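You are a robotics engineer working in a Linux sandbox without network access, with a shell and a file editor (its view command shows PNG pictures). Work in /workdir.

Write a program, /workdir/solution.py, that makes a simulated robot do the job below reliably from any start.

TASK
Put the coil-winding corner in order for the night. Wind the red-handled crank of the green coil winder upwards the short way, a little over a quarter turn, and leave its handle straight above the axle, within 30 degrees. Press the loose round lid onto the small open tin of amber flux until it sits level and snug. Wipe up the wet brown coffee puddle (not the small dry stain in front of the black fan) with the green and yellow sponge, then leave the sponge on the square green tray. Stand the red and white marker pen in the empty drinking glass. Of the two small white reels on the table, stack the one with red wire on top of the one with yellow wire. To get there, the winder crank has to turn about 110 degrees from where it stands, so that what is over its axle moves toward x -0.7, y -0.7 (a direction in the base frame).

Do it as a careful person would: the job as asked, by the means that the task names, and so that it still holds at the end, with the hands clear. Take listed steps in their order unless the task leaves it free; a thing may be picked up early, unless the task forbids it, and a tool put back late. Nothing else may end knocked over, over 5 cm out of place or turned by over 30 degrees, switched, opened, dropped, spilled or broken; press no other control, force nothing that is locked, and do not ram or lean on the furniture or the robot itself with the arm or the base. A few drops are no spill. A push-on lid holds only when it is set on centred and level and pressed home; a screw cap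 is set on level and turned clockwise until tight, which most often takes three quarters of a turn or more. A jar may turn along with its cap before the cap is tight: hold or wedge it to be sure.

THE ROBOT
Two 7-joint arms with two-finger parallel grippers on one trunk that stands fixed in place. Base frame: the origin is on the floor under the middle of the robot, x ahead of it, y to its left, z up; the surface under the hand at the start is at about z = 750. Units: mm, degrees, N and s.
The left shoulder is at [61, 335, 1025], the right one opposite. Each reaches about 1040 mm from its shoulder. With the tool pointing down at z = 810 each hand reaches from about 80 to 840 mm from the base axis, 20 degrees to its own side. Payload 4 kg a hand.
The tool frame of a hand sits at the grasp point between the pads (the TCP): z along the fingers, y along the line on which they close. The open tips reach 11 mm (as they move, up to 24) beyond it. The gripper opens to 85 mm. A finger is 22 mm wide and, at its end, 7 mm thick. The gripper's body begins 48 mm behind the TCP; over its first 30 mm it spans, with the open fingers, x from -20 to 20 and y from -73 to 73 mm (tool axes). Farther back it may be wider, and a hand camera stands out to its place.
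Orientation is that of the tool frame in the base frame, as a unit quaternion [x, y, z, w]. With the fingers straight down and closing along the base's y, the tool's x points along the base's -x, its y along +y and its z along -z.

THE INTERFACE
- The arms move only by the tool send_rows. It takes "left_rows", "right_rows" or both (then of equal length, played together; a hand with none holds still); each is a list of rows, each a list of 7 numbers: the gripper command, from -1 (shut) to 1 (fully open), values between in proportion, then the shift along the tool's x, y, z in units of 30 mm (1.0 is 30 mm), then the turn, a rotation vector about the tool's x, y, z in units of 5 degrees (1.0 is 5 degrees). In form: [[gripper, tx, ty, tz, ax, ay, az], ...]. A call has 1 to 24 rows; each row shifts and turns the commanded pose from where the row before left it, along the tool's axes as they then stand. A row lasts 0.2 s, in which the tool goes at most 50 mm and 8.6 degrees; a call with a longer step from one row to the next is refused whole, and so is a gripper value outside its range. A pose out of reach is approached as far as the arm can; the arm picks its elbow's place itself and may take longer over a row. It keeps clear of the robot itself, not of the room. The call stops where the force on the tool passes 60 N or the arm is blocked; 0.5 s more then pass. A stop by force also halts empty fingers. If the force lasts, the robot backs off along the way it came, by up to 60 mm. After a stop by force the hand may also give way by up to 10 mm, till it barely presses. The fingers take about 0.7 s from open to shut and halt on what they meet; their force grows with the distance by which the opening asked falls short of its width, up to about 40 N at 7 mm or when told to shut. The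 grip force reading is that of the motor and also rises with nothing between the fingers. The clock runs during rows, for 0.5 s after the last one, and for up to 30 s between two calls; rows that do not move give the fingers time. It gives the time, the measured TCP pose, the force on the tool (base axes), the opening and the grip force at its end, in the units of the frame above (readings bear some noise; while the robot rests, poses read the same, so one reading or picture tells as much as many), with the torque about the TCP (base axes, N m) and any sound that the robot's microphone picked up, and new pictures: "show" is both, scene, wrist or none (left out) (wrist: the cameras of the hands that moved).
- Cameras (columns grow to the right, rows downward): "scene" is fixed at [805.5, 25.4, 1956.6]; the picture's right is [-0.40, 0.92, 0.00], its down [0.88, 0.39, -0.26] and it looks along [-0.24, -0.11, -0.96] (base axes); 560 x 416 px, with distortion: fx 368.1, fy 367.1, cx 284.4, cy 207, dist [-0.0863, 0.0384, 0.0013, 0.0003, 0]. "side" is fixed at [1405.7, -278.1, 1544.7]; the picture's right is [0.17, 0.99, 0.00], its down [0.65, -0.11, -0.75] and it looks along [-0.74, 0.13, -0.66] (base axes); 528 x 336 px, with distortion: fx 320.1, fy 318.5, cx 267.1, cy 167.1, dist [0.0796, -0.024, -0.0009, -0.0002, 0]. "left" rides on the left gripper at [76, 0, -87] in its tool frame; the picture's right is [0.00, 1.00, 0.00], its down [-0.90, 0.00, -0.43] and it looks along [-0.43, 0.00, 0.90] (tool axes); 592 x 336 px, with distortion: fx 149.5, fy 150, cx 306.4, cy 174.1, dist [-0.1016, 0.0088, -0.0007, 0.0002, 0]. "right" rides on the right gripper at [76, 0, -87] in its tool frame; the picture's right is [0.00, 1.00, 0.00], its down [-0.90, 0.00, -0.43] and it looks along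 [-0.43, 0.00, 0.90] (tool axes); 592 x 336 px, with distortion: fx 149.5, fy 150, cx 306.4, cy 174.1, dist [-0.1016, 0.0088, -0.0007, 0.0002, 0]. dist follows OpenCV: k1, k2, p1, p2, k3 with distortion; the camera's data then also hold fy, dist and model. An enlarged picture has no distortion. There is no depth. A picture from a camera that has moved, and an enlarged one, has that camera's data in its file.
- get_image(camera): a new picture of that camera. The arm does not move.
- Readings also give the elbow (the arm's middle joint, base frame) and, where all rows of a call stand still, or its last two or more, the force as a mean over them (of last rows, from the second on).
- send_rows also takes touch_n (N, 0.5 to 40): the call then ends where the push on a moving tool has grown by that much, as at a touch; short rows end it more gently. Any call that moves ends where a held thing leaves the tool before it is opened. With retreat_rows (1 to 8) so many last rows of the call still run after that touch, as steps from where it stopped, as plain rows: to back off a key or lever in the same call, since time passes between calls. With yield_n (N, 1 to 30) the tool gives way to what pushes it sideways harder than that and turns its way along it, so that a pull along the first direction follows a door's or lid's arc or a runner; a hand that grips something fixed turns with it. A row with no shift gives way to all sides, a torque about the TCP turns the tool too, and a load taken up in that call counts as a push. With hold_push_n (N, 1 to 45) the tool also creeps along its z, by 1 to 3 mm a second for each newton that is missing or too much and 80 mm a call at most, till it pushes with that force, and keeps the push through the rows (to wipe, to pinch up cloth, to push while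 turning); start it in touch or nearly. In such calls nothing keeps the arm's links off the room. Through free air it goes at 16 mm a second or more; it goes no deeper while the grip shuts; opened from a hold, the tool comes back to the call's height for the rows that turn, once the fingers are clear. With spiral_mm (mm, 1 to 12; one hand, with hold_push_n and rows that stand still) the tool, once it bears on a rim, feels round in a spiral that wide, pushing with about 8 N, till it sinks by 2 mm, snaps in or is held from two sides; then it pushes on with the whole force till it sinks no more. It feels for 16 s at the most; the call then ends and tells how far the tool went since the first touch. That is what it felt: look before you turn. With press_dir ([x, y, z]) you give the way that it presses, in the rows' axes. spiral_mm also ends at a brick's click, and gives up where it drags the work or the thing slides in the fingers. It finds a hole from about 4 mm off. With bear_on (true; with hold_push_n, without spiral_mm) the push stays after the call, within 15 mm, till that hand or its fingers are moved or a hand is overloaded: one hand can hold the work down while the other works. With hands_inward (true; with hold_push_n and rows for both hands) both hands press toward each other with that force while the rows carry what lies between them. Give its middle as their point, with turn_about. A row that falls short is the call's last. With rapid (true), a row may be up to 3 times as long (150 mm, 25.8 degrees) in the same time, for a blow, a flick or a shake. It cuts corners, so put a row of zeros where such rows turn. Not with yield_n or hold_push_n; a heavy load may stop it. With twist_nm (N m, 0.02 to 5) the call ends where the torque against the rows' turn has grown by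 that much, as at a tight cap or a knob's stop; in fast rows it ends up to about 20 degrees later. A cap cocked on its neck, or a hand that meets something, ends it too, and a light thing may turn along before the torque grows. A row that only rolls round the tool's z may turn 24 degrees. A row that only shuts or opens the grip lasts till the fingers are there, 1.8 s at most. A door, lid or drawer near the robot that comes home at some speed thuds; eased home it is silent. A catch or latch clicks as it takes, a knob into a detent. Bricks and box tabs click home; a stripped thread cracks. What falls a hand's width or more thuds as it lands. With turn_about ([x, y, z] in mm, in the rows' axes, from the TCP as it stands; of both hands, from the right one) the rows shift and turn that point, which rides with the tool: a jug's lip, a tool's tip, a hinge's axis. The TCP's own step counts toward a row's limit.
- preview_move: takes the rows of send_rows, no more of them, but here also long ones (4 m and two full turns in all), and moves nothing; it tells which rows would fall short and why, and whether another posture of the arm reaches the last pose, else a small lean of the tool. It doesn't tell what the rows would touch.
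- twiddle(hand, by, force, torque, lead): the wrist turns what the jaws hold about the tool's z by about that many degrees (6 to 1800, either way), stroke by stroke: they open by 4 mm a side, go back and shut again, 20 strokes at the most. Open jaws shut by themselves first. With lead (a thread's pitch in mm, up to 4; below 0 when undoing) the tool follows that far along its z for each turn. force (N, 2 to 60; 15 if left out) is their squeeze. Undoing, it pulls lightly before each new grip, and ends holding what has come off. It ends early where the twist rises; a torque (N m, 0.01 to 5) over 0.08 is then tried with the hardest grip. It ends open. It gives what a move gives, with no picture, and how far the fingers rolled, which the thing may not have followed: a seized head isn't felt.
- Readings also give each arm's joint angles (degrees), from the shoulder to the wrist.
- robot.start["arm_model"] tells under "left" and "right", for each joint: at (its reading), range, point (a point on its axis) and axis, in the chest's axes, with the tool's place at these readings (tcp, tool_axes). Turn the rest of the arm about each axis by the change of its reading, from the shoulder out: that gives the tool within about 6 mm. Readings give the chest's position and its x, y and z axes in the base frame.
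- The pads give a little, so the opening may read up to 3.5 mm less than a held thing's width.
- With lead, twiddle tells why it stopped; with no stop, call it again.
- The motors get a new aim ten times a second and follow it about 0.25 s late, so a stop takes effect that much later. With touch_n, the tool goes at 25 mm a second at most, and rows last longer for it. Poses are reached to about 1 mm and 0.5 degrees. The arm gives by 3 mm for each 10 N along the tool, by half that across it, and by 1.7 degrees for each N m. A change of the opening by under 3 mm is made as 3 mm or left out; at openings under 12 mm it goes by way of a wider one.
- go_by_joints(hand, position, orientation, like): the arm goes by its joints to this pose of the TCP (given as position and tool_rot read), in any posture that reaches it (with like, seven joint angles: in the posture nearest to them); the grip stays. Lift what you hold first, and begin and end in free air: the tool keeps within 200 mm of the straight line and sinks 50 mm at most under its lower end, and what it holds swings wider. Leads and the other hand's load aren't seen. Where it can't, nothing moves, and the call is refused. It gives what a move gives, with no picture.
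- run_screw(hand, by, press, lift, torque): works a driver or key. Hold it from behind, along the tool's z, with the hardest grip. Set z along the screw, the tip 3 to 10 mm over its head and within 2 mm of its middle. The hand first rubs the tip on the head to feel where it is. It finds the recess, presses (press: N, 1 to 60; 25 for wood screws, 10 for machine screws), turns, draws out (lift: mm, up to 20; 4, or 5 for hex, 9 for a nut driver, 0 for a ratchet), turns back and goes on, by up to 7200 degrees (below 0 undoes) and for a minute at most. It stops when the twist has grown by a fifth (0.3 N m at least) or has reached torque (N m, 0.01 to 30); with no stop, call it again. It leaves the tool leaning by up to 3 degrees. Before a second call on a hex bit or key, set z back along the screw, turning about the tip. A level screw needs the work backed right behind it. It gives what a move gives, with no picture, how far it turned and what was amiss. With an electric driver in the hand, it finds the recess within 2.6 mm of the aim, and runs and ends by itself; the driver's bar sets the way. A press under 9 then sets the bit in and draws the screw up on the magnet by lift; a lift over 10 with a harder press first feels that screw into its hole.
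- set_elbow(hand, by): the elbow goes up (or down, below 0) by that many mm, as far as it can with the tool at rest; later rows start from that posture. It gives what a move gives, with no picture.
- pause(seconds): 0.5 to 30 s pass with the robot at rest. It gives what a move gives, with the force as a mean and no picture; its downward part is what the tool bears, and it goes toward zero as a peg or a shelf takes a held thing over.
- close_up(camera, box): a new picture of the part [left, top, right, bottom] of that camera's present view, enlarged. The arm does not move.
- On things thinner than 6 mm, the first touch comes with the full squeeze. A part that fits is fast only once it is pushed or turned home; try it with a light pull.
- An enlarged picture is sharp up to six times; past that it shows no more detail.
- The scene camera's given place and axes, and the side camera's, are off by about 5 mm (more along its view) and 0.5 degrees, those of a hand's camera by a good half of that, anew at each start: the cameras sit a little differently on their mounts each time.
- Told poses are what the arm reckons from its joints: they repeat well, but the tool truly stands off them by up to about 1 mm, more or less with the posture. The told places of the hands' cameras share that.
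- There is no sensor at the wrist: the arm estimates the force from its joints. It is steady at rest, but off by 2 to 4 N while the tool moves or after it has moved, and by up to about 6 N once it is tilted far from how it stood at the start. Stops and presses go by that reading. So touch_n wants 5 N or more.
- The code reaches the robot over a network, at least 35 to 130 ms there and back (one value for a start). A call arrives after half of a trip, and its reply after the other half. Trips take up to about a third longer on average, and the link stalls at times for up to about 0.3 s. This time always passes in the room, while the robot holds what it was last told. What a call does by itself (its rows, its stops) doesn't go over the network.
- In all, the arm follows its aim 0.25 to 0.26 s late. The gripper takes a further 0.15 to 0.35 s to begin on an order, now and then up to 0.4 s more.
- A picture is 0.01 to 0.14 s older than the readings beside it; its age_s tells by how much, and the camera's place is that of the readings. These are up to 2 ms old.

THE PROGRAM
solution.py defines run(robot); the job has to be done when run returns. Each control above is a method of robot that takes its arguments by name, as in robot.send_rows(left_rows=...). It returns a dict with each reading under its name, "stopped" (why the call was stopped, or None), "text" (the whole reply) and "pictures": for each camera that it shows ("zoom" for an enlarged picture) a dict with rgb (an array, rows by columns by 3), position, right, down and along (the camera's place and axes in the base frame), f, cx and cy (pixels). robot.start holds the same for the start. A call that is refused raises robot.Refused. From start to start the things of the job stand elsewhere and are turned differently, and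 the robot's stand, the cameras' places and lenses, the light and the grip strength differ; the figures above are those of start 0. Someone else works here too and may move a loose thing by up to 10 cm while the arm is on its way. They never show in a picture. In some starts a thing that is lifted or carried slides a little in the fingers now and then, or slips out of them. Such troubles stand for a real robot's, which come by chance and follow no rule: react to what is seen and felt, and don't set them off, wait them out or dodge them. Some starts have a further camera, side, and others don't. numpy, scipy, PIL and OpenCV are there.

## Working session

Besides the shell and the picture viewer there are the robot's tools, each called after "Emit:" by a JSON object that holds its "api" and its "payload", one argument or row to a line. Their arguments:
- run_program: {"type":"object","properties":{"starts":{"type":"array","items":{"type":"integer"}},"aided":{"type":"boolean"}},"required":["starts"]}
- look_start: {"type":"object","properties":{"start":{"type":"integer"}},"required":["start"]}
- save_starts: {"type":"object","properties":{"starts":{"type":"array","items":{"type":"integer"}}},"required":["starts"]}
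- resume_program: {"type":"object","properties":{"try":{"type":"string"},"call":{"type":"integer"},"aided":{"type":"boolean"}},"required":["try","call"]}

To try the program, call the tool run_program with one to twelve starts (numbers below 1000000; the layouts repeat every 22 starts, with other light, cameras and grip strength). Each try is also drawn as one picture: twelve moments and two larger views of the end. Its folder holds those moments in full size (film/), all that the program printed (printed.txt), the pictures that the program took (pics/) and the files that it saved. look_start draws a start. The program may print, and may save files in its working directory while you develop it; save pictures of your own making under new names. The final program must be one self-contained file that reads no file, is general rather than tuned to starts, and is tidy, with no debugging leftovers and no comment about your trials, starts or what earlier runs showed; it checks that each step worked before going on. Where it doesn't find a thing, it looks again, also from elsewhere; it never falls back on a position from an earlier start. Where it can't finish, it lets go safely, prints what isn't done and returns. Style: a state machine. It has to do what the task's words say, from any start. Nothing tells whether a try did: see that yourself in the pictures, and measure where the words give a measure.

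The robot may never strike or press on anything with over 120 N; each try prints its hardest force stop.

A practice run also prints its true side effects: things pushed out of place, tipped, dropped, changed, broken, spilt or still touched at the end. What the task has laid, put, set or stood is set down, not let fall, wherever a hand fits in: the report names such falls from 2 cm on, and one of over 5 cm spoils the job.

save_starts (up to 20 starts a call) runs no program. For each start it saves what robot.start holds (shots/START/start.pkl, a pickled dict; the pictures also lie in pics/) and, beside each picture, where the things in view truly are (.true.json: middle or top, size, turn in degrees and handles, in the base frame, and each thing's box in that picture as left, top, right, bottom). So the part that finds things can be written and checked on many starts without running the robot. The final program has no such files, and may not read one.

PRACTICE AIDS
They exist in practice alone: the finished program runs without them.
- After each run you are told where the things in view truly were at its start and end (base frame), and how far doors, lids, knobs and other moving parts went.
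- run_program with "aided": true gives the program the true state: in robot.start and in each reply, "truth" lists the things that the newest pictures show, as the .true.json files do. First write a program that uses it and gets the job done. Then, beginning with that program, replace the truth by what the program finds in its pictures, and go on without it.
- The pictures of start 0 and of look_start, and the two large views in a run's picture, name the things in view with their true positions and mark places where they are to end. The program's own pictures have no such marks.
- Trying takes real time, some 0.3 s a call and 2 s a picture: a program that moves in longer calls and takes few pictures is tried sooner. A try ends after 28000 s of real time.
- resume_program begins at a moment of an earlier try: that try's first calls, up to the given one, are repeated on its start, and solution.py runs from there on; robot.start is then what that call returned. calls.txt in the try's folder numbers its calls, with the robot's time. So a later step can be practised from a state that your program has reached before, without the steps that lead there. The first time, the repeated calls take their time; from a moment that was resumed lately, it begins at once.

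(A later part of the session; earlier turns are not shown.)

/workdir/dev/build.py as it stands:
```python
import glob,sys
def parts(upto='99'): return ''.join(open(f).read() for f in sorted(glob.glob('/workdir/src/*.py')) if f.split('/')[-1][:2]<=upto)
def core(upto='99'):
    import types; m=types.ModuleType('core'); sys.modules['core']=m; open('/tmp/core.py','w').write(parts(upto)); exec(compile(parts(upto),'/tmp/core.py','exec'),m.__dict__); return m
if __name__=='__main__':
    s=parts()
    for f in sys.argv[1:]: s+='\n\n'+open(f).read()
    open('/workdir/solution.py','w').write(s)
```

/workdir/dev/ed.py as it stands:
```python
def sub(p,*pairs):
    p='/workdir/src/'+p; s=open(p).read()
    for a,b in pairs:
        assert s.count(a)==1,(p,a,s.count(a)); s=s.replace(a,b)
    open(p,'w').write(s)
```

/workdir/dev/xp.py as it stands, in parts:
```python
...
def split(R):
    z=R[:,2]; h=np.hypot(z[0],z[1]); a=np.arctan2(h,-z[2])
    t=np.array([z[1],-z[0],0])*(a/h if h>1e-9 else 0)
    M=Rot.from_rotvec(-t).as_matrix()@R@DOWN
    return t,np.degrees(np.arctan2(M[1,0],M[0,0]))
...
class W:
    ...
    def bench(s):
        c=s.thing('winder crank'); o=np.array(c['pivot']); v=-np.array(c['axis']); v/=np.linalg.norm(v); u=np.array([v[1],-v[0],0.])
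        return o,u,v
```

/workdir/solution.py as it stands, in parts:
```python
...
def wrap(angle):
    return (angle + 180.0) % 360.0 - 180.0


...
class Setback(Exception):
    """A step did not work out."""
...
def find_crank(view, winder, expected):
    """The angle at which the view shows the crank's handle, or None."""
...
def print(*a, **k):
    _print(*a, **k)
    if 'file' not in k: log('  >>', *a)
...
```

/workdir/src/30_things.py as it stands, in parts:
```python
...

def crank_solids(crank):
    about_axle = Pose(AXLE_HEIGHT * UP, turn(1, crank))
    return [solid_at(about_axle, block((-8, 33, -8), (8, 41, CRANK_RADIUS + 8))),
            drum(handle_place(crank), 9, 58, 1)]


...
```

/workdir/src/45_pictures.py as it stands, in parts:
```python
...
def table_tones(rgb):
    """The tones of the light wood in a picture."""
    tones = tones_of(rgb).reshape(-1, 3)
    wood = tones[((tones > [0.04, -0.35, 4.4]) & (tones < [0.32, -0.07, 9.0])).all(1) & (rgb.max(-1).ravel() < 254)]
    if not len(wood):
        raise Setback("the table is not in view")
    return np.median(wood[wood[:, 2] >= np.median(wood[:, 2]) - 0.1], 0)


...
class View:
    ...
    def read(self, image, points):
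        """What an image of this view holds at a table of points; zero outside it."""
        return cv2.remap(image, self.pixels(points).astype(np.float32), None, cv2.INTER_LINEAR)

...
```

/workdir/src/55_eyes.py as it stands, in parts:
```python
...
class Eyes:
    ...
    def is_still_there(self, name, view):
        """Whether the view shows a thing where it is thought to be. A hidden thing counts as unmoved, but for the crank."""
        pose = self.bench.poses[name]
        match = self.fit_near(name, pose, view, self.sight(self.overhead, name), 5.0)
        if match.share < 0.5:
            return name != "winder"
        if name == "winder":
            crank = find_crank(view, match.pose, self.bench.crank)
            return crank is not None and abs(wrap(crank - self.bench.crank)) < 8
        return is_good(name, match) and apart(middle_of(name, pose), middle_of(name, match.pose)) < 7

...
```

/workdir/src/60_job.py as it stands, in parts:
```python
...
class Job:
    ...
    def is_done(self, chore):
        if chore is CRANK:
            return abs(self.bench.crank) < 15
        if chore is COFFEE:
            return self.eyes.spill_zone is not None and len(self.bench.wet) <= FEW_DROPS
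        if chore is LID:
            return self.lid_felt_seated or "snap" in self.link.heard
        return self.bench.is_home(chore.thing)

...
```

```bash
cd /workdir/dev; python3 - <<'EOF'
from ed import sub
sub('30_things.py',
('''def crank_solids(crank):''','''def is_wound_up(crank):
    return abs(crank) < 15


def crank_solids(crank):'''))
sub('55_eyes.py',
('''            crank = find_crank(view, match.pose, self.bench.crank)
            return crank is not None and abs(wrap(crank - self.bench.crank)) < 8
''','''            known = self.bench.crank
            seen = find_crank(view, match.pose, known)
            return seen is not None and abs(wrap(seen - known)) < 8 and is_wound_up(seen) == is_wound_up(known)
'''))
sub('60_job.py',('''            return abs(self.bench.crank) < 15
''','''            return is_wound_up(self.bench.crank)
'''))
sub('45_pictures.py',
('''    wood = tones[((tones > [0.04, -0.35, 4.4]) & (tones < [0.32, -0.07, 9.0])).all(1) & (rgb.max(-1).ravel() < 254)]
    if not len(wood):
        raise Setback("the table is not in view")
''','''    woody = ((tones > [0.04, -0.35, 4.4]) & (tones < [0.32, -0.07, 9.0])).all(1) & (rgb.max(-1).ravel() < 254)
    wood = tones[woody] if woody.any() else tones
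'''))
EOF
python3 build.py; cat > lint.py <<'EOF'
import ast,re,collections
src=open('/workdir/solution.py').read(); t=ast.parse(src)
words=collections.Counter(re.findall(r'[A-Za-z_]\w*',src))
for n in ast.walk(t):
    names=[]
    if isinstance(n,(ast.FunctionDef,ast.ClassDef)): names=[n.name]
    elif isinstance(n,ast.alias): names=[n.asname or n.name]
    elif isinstance(n,ast.Name) and isinstance(n.ctx,ast.Store): names=[n.id]
    elif isinstance(n,ast.Attribute) and isinstance(n.ctx,ast.Store): names=[n.attr]
    for k in names:
        if words[k]<2 and k.upper() not in words and not k.startswith('__'): print('unused',k,n.lineno)
for f in ast.walk(t):
    if isinstance(f,ast.FunctionDef):
        st={n.id for n in ast.walk(f) if isinstance(n,ast.Name) and isinstance(n.ctx,ast.Store)}|{a.arg for a in f.args.args}
        ld={n.id for n in ast.walk(f) if isinstance(n,ast.Name) and isinstance(n.ctx,ast.Load)}
        for k in st-ld-{'_','self'}: print('unused local',f.name,k)
L=src.split('\n'); print(len(L),'lines; >120:',sum(len(l)>120 for l in L),'max',max(map(len,L)))
for i,l in enumerate(L):
    if len(l)>120: print(i+1,len(l),l.strip()[:60])
EOF
python3 lint.py
```

```text
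unused local find_puddle count
unused local wipe count
2345 lines; >120: 39 max 140
181 122 strain += (np.maximum(berth - np.hypot(wrist[:, 0] - place[0
312 125 solid_at(pose, block((-25, -72, -110), (25, 72, 15))), solid
754 125 return name in REELS and any(np.linalg.norm(middle_of(name, 
882 123 """Chooses the hand and the grip that suit both ends, and th
948 122 return [Stop("sponge", Pose(np.tile(place, (len(turns), 1)),
952 122 """Places for setting a thing down for a while: well clear o
955 123 spots = np.array([at_height(a + k * (b - a), TABLE) for a, b
1079 135 costs += (spot[2] / 35 if hand.load else abs(spot[2] - 90) /
1080 122 slant = np.degrees(np.arccos((attitudes @ (CAMERA_MOUNT - sp
1082 129 options += [(costs[i], hand, among(poses, i), postures[i], r
1204 131 inside = [np.minimum(smooth - low, high - smooth) / soft for
1259 122 lines.append((solid.half * signs * (1 - along) + spread(alon
1297 134 points, directions = (np.vstack(column) for column in zip(*(
1343 133 return chained(pivot, chained(Pose(moves[..., :3], Rotation.
1349 140 sketch = Sketch(parts, poses(move), view.camera.p, lambda po
1381 132 REEL_LOOK = [Part(drum((0, 0, 1.2), 29, 2.4)), Part(drum((0,
1387 126 Part(drum((0, -49, AXLE_HEIGHT), 27.5, 3, 1), "black"), Part
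1390 130 Part(solid_at(Pose(np.zeros(3), turn(2, yaw)), block((48, -5
1396 139 for x, length, colour in ((-64, 7, "red"), (-38, 42, "red or
1482 121 return np.mean(seen * (view.read(view.colour("red"), points[
1492 122 poses = chained(winder, Pose(np.array([handle_place(angle) f
1513 128 self.lens = np.array([[picture["f"], 0, picture["cx"]], [0, 
1516 123 told = Pose(np.array(picture["position"]), np.column_stack([
1524 121 """Where those of the points show that are in the camera's f
1535 127 return View(tones_of(picture["rgb"]) - self.table, self.pose
1538 121 """A view of these points, put together from enlargements of
1571 133 off = (slopes(moved(move), true) - slopes(self.mount, seen))
1578 123 """How high other things may stand on each spot of the table
1617 130 "winder": Bars(0.3, 0.46, 0.28), "tray": Bars(0.42, 0.65, 0.
1739 124 """Whether the view shows a thing where it is thought to be.
1767 133 self.bench.clutter.leave_out(spatial.KDTree(puddle).query(se
1770 121 """Searches a view for a thing, and checks the best matches 
1787 122 for solid in bench.room(name).solids + [drum(place, 22, 200)
1800 124 spin = 0 if is_round_from_above(name, pose) or abs(pose.R[2,
1831 123 or name == "sponge" and at_home and not shows_long_edges(vie
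1848 130 return fit(view, LOOKS["winder"] + handle_look(bench.crank),
1878 123 other = best_fit(camera.close_up(points, 35.0), HELD_LOOKS[n
1896 126 wet = np.where(view.shows(zone) & self.sight(camera)(zone), 
2280 139 if shift <= SMALL_SHIFT and angle_between(fresh.goal.R, visi
```

```bash
cd /workdir; ls; cd dev; python3 lint.py | head -80
```

```text
bak
dev
pics
runs
shots
solution.py
src
start0
view
unused local find_puddle count
unused local wipe count
2345 lines; >120: 39 max 140
181 122 strain += (np.maximum(berth - np.hypot(wrist[:, 0] - place[0
312 125 solid_at(pose, block((-25, -72, -110), (25, 72, 15))), solid
754 125 return name in REELS and any(np.linalg.norm(middle_of(name, 
882 123 """Chooses the hand and the grip that suit both ends, and th
948 122 return [Stop("sponge", Pose(np.tile(place, (len(turns), 1)),
952 122 """Places for setting a thing down for a while: well clear o
955 123 spots = np.array([at_height(a + k * (b - a), TABLE) for a, b
1079 135 costs += (spot[2] / 35 if hand.load else abs(spot[2] - 90) /
1080 122 slant = np.degrees(np.arccos((attitudes @ (CAMERA_MOUNT - sp
1082 129 options += [(costs[i], hand, among(poses, i), postures[i], r
1204 131 inside = [np.minimum(smooth - low, high - smooth) / soft for
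1259 122 lines.append((solid.half * signs * (1 - along) + spread(alon
1297 134 points, directions = (np.vstack(column) for column in zip(*(
1343 133 return chained(pivot, chained(Pose(moves[..., :3], Rotation.
1349 140 sketch = Sketch(parts, poses(move), view.camera.p, lambda po
1381 132 REEL_LOOK = [Part(drum((0, 0, 1.2), 29, 2.4)), Part(drum((0,
1387 126 Part(drum((0, -49, AXLE_HEIGHT), 27.5, 3, 1), "black"), Part
1390 130 Part(solid_at(Pose(np.zeros(3), turn(2, yaw)), block((48, -5
1396 139 for x, length, colour in ((-64, 7, "red"), (-38, 42, "red or
1482 121 return np.mean(seen * (view.read(view.colour("red"), points[
1492 122 poses = chained(winder, Pose(np.array([handle_place(angle) f
1513 128 self.lens = np.array([[picture["f"], 0, picture["cx"]], [0, 
1516 123 told = Pose(np.array(picture["position"]), np.column_stack([
1524 121 """Where those of the points show that are in the camera's f
1535 127 return View(tones_of(picture["rgb"]) - self.table, self.pose
1538 121 """A view of these points, put together from enlargements of
1571 133 off = (slopes(moved(move), true) - slopes(self.mount, seen))
1578 123 """How high other things may stand on each spot of the table
1617 130 "winder": Bars(0.3, 0.46, 0.28), "tray": Bars(0.42, 0.65, 0.
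1739 124 """Whether the view shows a thing where it is thought to be.
1767 133 self.bench.clutter.leave_out(spatial.KDTree(puddle).query(se
1770 121 """Searches a view for a thing, and checks the best matches 
1787 122 for solid in bench.room(name).solids + [drum(place, 22, 200)
1800 124 spin = 0 if is_round_from_above(name, pose) or abs(pose.R[2,
1831 123 or name == "sponge" and at_home and not shows_long_edges(vie
1848 130 return fit(view, LOOKS["winder"] + handle_look(bench.crank),
1878 123 other = best_fit(camera.close_up(points, 35.0), HELD_LOOKS[n
1896 126 wet = np.where(view.shows(zone) & self.sight(camera)(zone), 
2280 139 if shift <= SMALL_SHIFT and angle_between(fresh.goal.R, visi
```

```bash
cd /workdir/src; wc -l *; cat 00_head.py 10_geometry.py 20_arm.py
```

```text
    15 00_head.py
   109 10_geometry.py
    91 20_arm.py
   290 25_hand.py
   264 30_things.py
   326 40_plans.py
   273 45_pictures.py
   128 48_looks.py
   111 50_cameras.py
   290 55_eyes.py
   447 60_job.py
  2344 total
"""Puts the coil-winding corner in order: crank up, lid on, puddle wiped, pen in the glass, reels stacked."""
from collections import namedtuple
from dataclasses import dataclass, replace
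from enum import Enum, auto
from functools import cached_property
from itertools import chain, combinations, product

import cv2
import numpy as np
from scipy import ndimage, optimize, spatial
from scipy.spatial.transform import Rotation

# Lengths are in mm, angles in degrees, forces in N; places are in the base frame.
TABLE = 750.0
UP = np.array([0.0, 0.0, 1.0])


# ---------------------------------------------------------------- geometry

Pose = namedtuple("Pose", "p R")
POINTING_DOWN = np.diag([-1.0, 1.0, -1.0])


def wrap(angle):
    return (angle + 180.0) % 360.0 - 180.0


def heading(vector):
    return np.degrees(np.arctan2(vector[..., 1], vector[..., 0]))


def level(angle):
    """The level unit vector with this heading."""
    angle = np.radians(angle)
    return np.stack([np.cos(angle), np.sin(angle), np.zeros_like(angle)], -1)


def at_height(place, z):
    return np.array([place[0], place[1], z], float)


def apart(a, b):
    """Distance over the table."""
    return float(np.hypot(a[0] - b[0], a[1] - b[1]))


def turn(axis, angle):
    """Rotation matrices about the x, y or z axis (0, 1, 2), for any array of angles."""
    angle = np.radians(angle)
    i, j = (axis + 1) % 3, (axis + 2) % 3
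    matrix = np.zeros(np.shape(angle) + (3, 3))
    matrix[..., axis, axis] = 1.0
    matrix[..., i, i] = matrix[..., j, j] = np.cos(angle)
    matrix[..., j, i] = np.sin(angle)
    matrix[..., i, j] = -np.sin(angle)
    return matrix


def attitude(yaw, pitch=0.0, roll=0.0):
    """Tool attitude. The camera is on the side away from `yaw`; `pitch` points the fingers toward `yaw`."""
    return turn(2, yaw) @ turn(0, roll) @ turn(1, -np.asarray(pitch, float)) @ POINTING_DOWN


def lean_and_spin(R):
    """Splits an attitude into its lean from straight down (a rotation vector) and its spin."""
    x, y, z = R[:, 2]
    side = np.hypot(x, y)
    lean = np.array([y, -x, 0.0]) * (np.arctan2(side, -z) / max(side, 1e-9))
    upright = Rotation.from_rotvec(-lean).as_matrix() @ R @ POINTING_DOWN
    return lean, heading(upright[:, 0])


def angle_between(a, b):
    return np.degrees(Rotation.from_matrix(a.T @ b).magnitude())


def shifted(pose, by):
    return Pose(pose.p + by, pose.R)


def drawn_back(pose, by):
    return shifted(pose, -by * pose.R[:, 2])


def between(start, goal, step, twist, extra_spin=0.0):
    """Poses on the straight way to `goal`, at most `step` mm and `twist` degrees apart."""
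    (lean, spin), (goal_lean, goal_spin) = lean_and_spin(start.R), lean_and_spin(goal.R)
    spin_by = wrap(goal_spin - spin) + extra_spin
    swing = abs(spin_by) + np.degrees(np.linalg.norm(goal_lean - lean))
    count = int(np.ceil(max(np.linalg.norm(goal.p - start.p) / step, swing / twist) - 1e-6))
    return [Pose(start.p + k * (goal.p - start.p),
                 Rotation.from_rotvec(lean + k * (goal_lean - lean)).as_matrix() @ attitude(spin + k * spin_by))
            for k in np.linspace(0, 1, count + 1)[1:]]


def through(corners, step, twist):
    """Closely spaced poses from the first corner on, through all the others."""
    return [pose for a, b in zip(corners, corners[1:]) for pose in between(a, b, step, twist)]


def placed(pose, points):
    """Points given in the frame of a pose (or of n poses), in the frame around it."""
    return pose.p[..., None, :] + points @ pose.R.swapaxes(-1, -2)


def chained(a, b):
    return Pose(a.p + (a.R @ b.p[..., None])[..., 0], a.R @ b.R)


def inverted(pose):
    R = pose.R.swapaxes(-1, -2)
    return Pose(-(R @ pose.p[..., None])[..., 0], R)


def stacked(poses):
    return Pose(np.array([pose.p for pose in poses]), np.array([pose.R for pose in poses]))


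def among(poses, index):
    return Pose(poses.p[index], poses.R[index])


def standing(place, yaw=0.0, z=TABLE):
    return Pose(at_height(place, z), turn(2, yaw))


# ---------------------------------------------------------------- the arms

class Linkage:
    """Closed-form kinematics of one arm, near enough to judge reach and to name a posture."""

    SWIVELS = np.arange(-75.0, 76.0, 15.0)

    def __init__(self, model, chest):
        axes = np.array(model["axis"], float)
        points = np.vstack([model["point"], model["tcp"]]).astype(float)
        tool = np.array(model["tool_axes"], float).T
        for j, angle in enumerate(model["at"]):
            back = Rotation.from_rotvec(-np.radians(angle) * axes[j] / np.linalg.norm(axes[j])).as_matrix()
            axes[j + 1:] = axes[j + 1:] @ back.T
            points[j + 1:] = (points[j + 1:] - points[j]) @ back.T + points[j]
            tool = back @ tool
        self.signs = np.sign(axes.sum(1))
        self.tool = tool
        self.shoulder = np.array(chest) + points[1]
        self.parking = self.shoulder + [360.0, 170.0 * np.sign(self.shoulder[1]), 75.0]
        self.upper, self.fore, self.hand = np.diff(points[[1, 3, 5, 7], 2])
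        self.low, self.high = np.array(model["range"], float).T

    def postures(self, p, R):
        """For poses (n): joint angles (n, k, 7) of k ways to hold elbow and wrist, and their strain (n, k)."""
        wrist = p - self.hand * R[:, :, 2]
        reach = wrist - self.shoulder
        span = np.linalg.norm(reach, axis=1)
        line = reach / span[:, None]
        cos_elbow = (span ** 2 - self.upper ** 2 - self.fore ** 2) / (2 * self.upper * self.fore)
        bend = np.arccos(np.clip(cos_elbow, -1, 1))
        rise = np.arctan2(self.fore * np.sin(bend), self.upper + self.fore * np.cos(bend))[:, None, None]
        side = np.cross(UP, line)
        side /= np.linalg.norm(side, axis=1, keepdims=True) + 1e-9
        swivel = np.radians(self.SWIVELS)[None, :, None]
        out = np.cos(swivel) * np.cross(line, side)[:, None] + np.sin(swivel) * side[:, None]
        upper = np.cos(rise) * line[:, None] + np.sin(rise) * out
        hinge = np.cross(out, line[:, None])
        upper_frame = np.stack([np.cross(hinge, upper), hinge, upper], -1)
        q4 = np.broadcast_to(np.degrees(bend)[:, None], upper.shape[:2])
        wrist_frame = (upper_frame @ turn(1, q4)).swapaxes(-1, -2) @ (R @ self.tool.T)[:, None]
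        q = np.stack([*self._zyz(upper_frame), q4, *self._zyz(wrist_frame)], -1)
        flipped = q * [1, 1, 1, 1, 1, -1, 1] + [0, 0, 0, 0, 180, 0, 180]
        q = wrap(np.concatenate([q, flipped], 1) * self.signs)
        room = np.minimum(q - self.low, self.high - q)
        elbow_height = np.tile(self.upper * upper[..., 2], 2)
        strain = (np.clip(1 - room / [35, 25, 35, 22, 35, 20, 35], 0, 1) ** 2).sum(-1) * 3
        strain += np.clip(1 - np.abs(q[..., 5]) / 30, 0, 1) * 2 + (np.tile(self.SWIVELS, 2) / 60) ** 2
        strain += np.clip(1 - elbow_height / 120, 0, 2)
        # With the upper arm upright, the shoulder may turn over into a posture that cannot reach far.
        slope = 90 - np.degrees(np.arcsin(line[:, 2]) + rise[:, 0, 0])
        strain += 3 * np.clip(1 - slope[:, None] / 12, 0, 3) ** 2
        # The other arm stands parked, as the mirror image of this one, and the wrist must keep away from it.
        for place, berth in ((self.shoulder, 280), (self.parking, 240)):
            strain += (np.maximum(berth - np.hypot(wrist[:, 0] - place[0], wrist[:, 1] + place[1]), 0)[:, None] / 38) ** 2
        strain[(room < [8, 6, 8, 5, 8, 4, 8]).any(-1) | (elbow_height < 0)] = np.inf
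        return q, strain

    @staticmethod
    def _zyz(M):
        return (heading(M[..., 2]), np.degrees(np.arccos(np.clip(M[..., 2, 2], -1, 1))),
                np.degrees(np.arctan2(M[..., 2, 1], -M[..., 2, 0])))

    def tool_pose(self, joints):
        q = joints * self.signs
        upper = turn(2, q[0]) @ turn(1, q[1]) @ turn(2, q[2])
        fore = upper @ turn(1, q[3])
        hand = fore @ turn(2, q[4]) @ turn(1, q[5]) @ turn(2, q[6])
        reach = self.upper * upper[:, 2] + self.fore * fore[:, 2] + self.hand * hand[:, 2]
        return Pose(self.shoulder + reach, hand @ self.tool)

    def posture_like(self, pose, joints):
        """The posture for a pose that is most like these joint angles, or None if it is out of reach."""
        (q,), (strain,) = self.postures(*stacked([pose]))
        unlike = np.abs(q - joints).max(1) + 10 * strain
        return q[unlike.argmin()] if np.isfinite(unlike.min()) else None

    def best_postures(self, stations):
        """The easiest way to pass through a series of poses, each given for n plans, without changing posture.

        Returns the joint angles at the first pose (n, 7) and the strain (n), which is infinite if out of reach.
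        """
        ways = [self.postures(*station) for station in stations]
        strain = np.max([way[1] for way in ways], 0)
        for (before, _), (after, _) in zip(ways, ways[1:]):
            strain[np.abs(after - before).max(-1) > 90] = np.inf
        pick = strain.argmin(1)
        each = np.arange(len(pick))
        return ways[0][0][each, pick], strain[each, pick]
```

```bash
cd /workdir/src; cat 25_hand.py
```

```text
class Setback(Exception):
    """A step did not work out."""


class Slipped(Setback):
    """What the hand carried has left it, near this place."""

    def __init__(self, name, place):
        super().__init__(f"the {name} slipped out of the fingers")
        self.name, self.place = name, place


class Link:
    """The robot, the last readings that it sent, and the sounds that it has heard."""

    def __init__(self, robot):
        self.robot = robot
        self.readings = robot.start
        self.heard = ""

    def call(self, control, **arguments):
        try:
            reply = getattr(self.robot, control)(**arguments)
        except self.robot.Refused as refusal:
            raise Setback(f"{control} was refused: {refusal}") from refusal
        if "left_position" in reply:
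            self.readings = reply
        self.heard += reply["text"].partition("heard:")[2].partition("\n")[0]
        return reply


def fingertip(opening):
    """How far the fingertips reach beyond the TCP: they swing forward as they close."""
    return 10.4 + 57.15 * (np.sqrt(1 - (0.648 - (85 - opening) / 114.3) ** 2) - 0.7616)


PAD_BALLS = 18
SWING_HEIGHT = 1100.0


def hand_balls(opening):
    """The hand and wrist as balls (x, y, z, radius) in the tool frame; the pads come first."""
    tip, half = fingertip(opening), opening / 2
    knuckle = np.array([48 + opening / 13, -64 - opening / 3.5])
    joint = np.array([half + 18, tip - 48])
    pad = [(x, half + 3.5, tip - 4, 4) for x in (-7, 0, 7)]
    pad += [(x, half + 6.5, tip - back, 7) for x in (-4.5, 4.5) for back in (13, 23, 33)]
    link = [(0, *(joint + k * (knuckle - joint)), 14) for k in (0, 0.33, 0.66, 1)]
    link += [(x, half + 2, tip - 45, 8) for x in (-12, 12)]
    link += [(0, 22, -68, 21), (0, 12, -92, 30), (58, 24, -155, 25)]
    mirror = np.array([1, -1, 1, 1])
    body = [(0, 0, -68, 21), (-40, 0, -94, 20), (-40, 0, -112, 20), (81, 0, -98, 23), (55, 0, -114, 14)]
    body += [(0, 0, z, 40) for z in range(-120, -290, -27)] + [(0, 0, -310, 52)]
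    return np.vstack([pad, pad * mirror, link, link * mirror, body])


@dataclass
class Load:
    """What a hand carries, and the pose that it has in the tool frame."""
    name: str
    pose: Pose


class Hand:
    """One arm with its gripper."""

    def __init__(self, link, side):
        start = link.robot.start
        self.link, self.side = link, side
        self.linkage = Linkage(start["arm_model"][side], start["chest position"])
        self.opening = self.width
        self.load = None
        self.dead_ends = []

    def reading(self, name):
        return np.array(self.link.readings[f"{self.side}_{name}"], float)

    @property
    def pose(self):
        return Pose(self.reading("position"), Rotation.from_quat(self.reading("tool_rot")).as_matrix())

    @property
    def joints(self):
        return self.reading("joint angles")

    @property
    def width(self):
        return float(self.reading("grip_width"))

    def solids(self):
        """The rough shape of arm and hand as they stand."""
        pose, elbow = self.pose, self.reading("elbow")
        wrist = drawn_back(pose, self.linkage.hand).p
        return [rod(self.linkage.shoulder, elbow, 70), rod(elbow, wrist, 65), rod(wrist, drawn_back(pose, 90).p, 52),
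                solid_at(pose, block((-25, -72, -110), (25, 72, 15))), solid_at(pose, block((0, -45, -180), (100, 45, -80)))]

    def is_at(self, pose, within):
        return np.linalg.norm(self.pose.p - pose.p) < within and angle_between(self.pose.R, pose.R) < 0.6 * within

    def rows(self, poses):
        grip = float(np.clip(self.opening / 42.5 - 1, -1, 1))
        here, rows = self.pose, []
        for pose in poses:
            shift = here.R.T @ (pose.p - here.p) / 30
            twist = Rotation.from_matrix(here.R.T @ pose.R).as_rotvec(degrees=True) / 5
            rows.append([grip, *shift.tolist(), *twist.tolist()])
            here = pose
        return rows

    def path(self, goals, step):
        return through([self.pose, *goals], step, 7.0)

    def play(self, poses, **options):
        """Goes through closely spaced poses. Returns whether the move was stopped on its way."""
        rows = self.rows(poses)
        for first in range(0, len(rows), 24):
            reply = self.link.call("send_rows", **{f"{self.side}_rows": rows[first:first + 24]}, **options)
            self.check_load()
            if reply["stopped"]:
                return True
        return False

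    def check_load(self):
        if self.load and not KINDS[self.load.name].held_at(self.width, self.reading("finger_force")):
            name, self.load = self.load.name, None
            raise Slipped(name, self.pose.p)

    def move(self, *goals, step=25.0, within=2.5):
        """Goes through free air, and makes up for what it falls short by."""
        for _ in range(3):
            if len(goals) == 1 and self.is_at(goals[0], within):
                return
            if self.play(self.path(goals, step)):
                raise Setback(f"the {self.side} hand met something")
            goals = goals[-1:]
        if not self.is_at(goals[0], 8.0):
            raise Setback(f"the {self.side} hand fell short")

    def feel(self, *goals, force=7.0, step=4.0):
        """Goes slowly until it arrives or touches something. Returns whether it touched."""
        return self.play(self.path(goals, step), touch_n=force)

    def set_opening(self, opening):
        self.opening = opening
        for _ in range(2):
            if not self.play([self.pose]):
                break

    def reaches(self, poses):
        """Whether the robot says that the arm can follow these closely spaced poses."""
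        if not poses:
            return True
        keep = np.unique(np.linspace(0, len(poses) - 1, 24).round().astype(int))
        rows = self.rows([poses[i] for i in keep])
        return "fall short" not in self.link.call("preview_move", **{f"{self.side}_rows": rows})["text"]

    def follows(self, poses):
        """Whether the arm can follow these poses from its present posture, well inside its joints' ranges."""
        q, strain = self.linkage.postures(*stacked([self.pose] + poses))
        unlike = np.abs(q[0] - self.joints)[:, 3:].max(-1)
        alive = unlike < unlike.min() + 15
        for before, after, easy in zip(q, q[1:], strain[1:] < 6):
            alive = (np.abs(before[alive][:, None] - after).max(-1) < 50).any(0) & easy
        return bool(alive.any())

    def raised(self, pose, height):
        """This pose brought up to a height, and drawn toward the shoulder as far as the arm needs for that."""
        p = at_height(pose.p, max(pose.p[2], height))
        x, y, z = p - self.linkage.hand * pose.R[:, 2] - self.linkage.shoulder
        out, longest = np.hypot(x, y), self.linkage.upper + self.linkage.fore - 15
        if p[2] > pose.p[2]:
            p -= np.array([x, y, 0]) / out * max(0, out - np.sqrt(max(longest ** 2 - z ** 2, 0)))
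        return Pose(p, pose.R)

    def travel(self, way, posture, room):
        """Goes to the first pose of `way`, arriving in a posture that can go on along it."""
        route = self.route(way, posture, room)
        if route is None:
            self.rise(room)
            route = self.route(way, posture, room)
        if route is None:
            self.change_posture(way[0], posture)
            route = self.route(way, posture, room)
        if route is None or self.play(route):
            self.dead_ends.append(posture)
            raise Setback(f"there is no clear way for the {self.side} hand")
        self.move(way[0])

    def route(self, way, posture, room):
        """A route to the first pose of `way` that is clear and within reach, or None.

        It stays as low as it can, so that a thing that slips does not fall far.
        """
        here, goal, step = self.pose, way[0], 28.0 if self.load else 42.0
        if self.joints[1] < 0:
            return None
        onward = through(way, step, 7.5)
        for height in (0, 900, 1000):
            up, over = self.raised(here, height), self.raised(goal, height)
            detours = self.detours(up, over, room) if self.load and not height else []
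            for crossing in chain(detours, self.crossings(up, over, posture)):
                corners = [here, *self.lifted_clear([up, *crossing, over], room), goal]
                poses = through(corners, step, 7.5)
                if self.is_clear(corners, room) and self.follows(poses + onward) and self.reaches(poses + onward):
                    return poses
        return None

    def lifted_clear(self, corners, room):
        """Poses through these corners, each raised as little as takes it well over all that is in the way."""
        poses = corners[:1] + through(corners, 19.0 if self.load else 28.0, 7.0)
        p, R = stacked(poses)
        lifts = np.arange(0.0, 330.0, 15.0)
        gaps = room.travel_gap(Pose(p + lifts[:, None, None] * UP, R), self.width, self.load)
        wanted = np.minimum(self.gap_by_ends(p, gaps[:, [0, -1]].min(0)), 20 if self.load else 32)
        needed = np.where(gaps < wanted - 1, lifts[:, None] + 15, 0).max(0)
        steps = np.abs(np.arange(len(p)) - np.arange(len(p))[:, None])
        heights = (np.where(needed > 0, p[:, 2] + needed, 0) - 18 * np.maximum(steps - 1, 0)).max(1)
        return [self.raised(pose, height) for pose, height in zip(poses, heights)]

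    @staticmethod
    def gap_by_ends(places, end_gaps):
        """The gap that a route can be asked to keep, which may narrow toward its ends to theirs."""
        return (end_gaps + 0.15 * np.linalg.norm(places[:, None, :2] - places[[0, -1], :2], axis=-1)).min(1)

    def detours(self, start, goal, room):
        """Poses to pass between two others that take a load round things rather than high over them; lowest first."""
        def risk(crossing):
            return sum((pose.p[2] - TABLE) ** 2 for pose in self.lifted_clear([start, *crossing, goal], room))

        line, across = [start] + between(start, goal, 20.0, 7.0), level(heading(goal.p - start.p) + 90)
        ways = [[shifted(line[len(line) * fifth // 5], aside * across) for fifth in (1, 4)]
                for aside in (70, -70, 140, -140, 210, -210)]
        risks, straight = [risk(way) for way in ways], risk([])
        return [ways[i] for i in np.argsort(risks) if risks[i] < 0.8 * straight]

    def crossings(self, start, goal, posture):
        """Poses to pass between two others: none, those of a spin the long way round, or those of an even
        change of all joints."""
        yield []
        spin = wrap(lean_and_spin(goal.R)[1] - lean_and_spin(start.R)[1])
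        yield between(start, goal, 1000.0, 60.0, -np.copysign(360.0, spin))[:-1]
        first, last = self.linkage.posture_like(start, self.joints), self.linkage.posture_like(goal, posture)
        if first is not None and last is not None:
            count = int(np.abs(last - first).max() / 6) + 2
            yield [self.linkage.tool_pose(joints) for joints in np.linspace(first, last, count)[1:-1]]

    def is_clear(self, corners, room):
        poses = stacked(corners[:1] + through(corners, 12.0, 4.0))
        gaps = room.travel_gap(poses, self.width, self.load)
        least = self.gap_by_ends(poses.p, gaps[[0, -1]].clip(None, 14))
        return bool((gaps > np.minimum(least, np.minimum(least / 2, 12)) - 2).all())

    def rise(self, room):
        """Goes high over the table, first a little aside if need be; where no way seems clear, it feels its way up."""
        here = self.pose
        for aside in [here, drawn_back(here, 70)] + [shifted(here, 70 * level(angle)) for angle in range(0, 360, 45)]:
            corners = [here, aside, self.raised(aside, SWING_HEIGHT)]
            if self.is_clear(corners, room) and (aside is here or self.reaches(through(corners[:2], 30.0, 7.5))):
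                self.play(through(corners, 30.0, 7.5))
                break
        else:
            self.feel(self.raised(here, SWING_HEIGHT))
        if self.pose.p[2] < SWING_HEIGHT - 60:
            raise Setback(f"the {self.side} hand cannot rise")

    def change_posture(self, goal, posture):
        """Goes by the joints, high over the table, to a place above `goal` and a posture like this one."""
        lean, spin = lean_and_spin(goal.R)
        for share in (1.0, 0.7, 0.4, 0.0):
            R = Rotation.from_rotvec(share * lean).as_matrix() @ attitude(spin)
            over = self.raised(Pose(goal.p, R), SWING_HEIGHT)
            like = self.linkage.posture_like(over, posture)
            if like is not None and np.abs(like - posture).max() < 120:
                self.link.call("go_by_joints", hand=self.side, position=over.p.tolist(), like=like.tolist(),
                               orientation=Rotation.from_matrix(over.R).as_quat().tolist())
                self.check_load()
                return

    def effort(self, postures, start=None):
        """The cost of changing to these postures. Bending the wrist over counts extra, as does one that has failed."""
        start = self.joints if start is None else start
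        failures = sum(np.abs(postures - failed).max(-1) < 20 for failed in self.dead_ends)
        return np.abs(postures - start).max(-1) / 200 + 1.5 * (postures[..., 5] * start[5] < 0) + 5 * failures

    def easiest(self, poses):
        """For each of n poses, the posture for it and the cost of getting there."""
        q, strain = self.linkage.best_postures([poses])
        return q, strain + self.effort(q)
```

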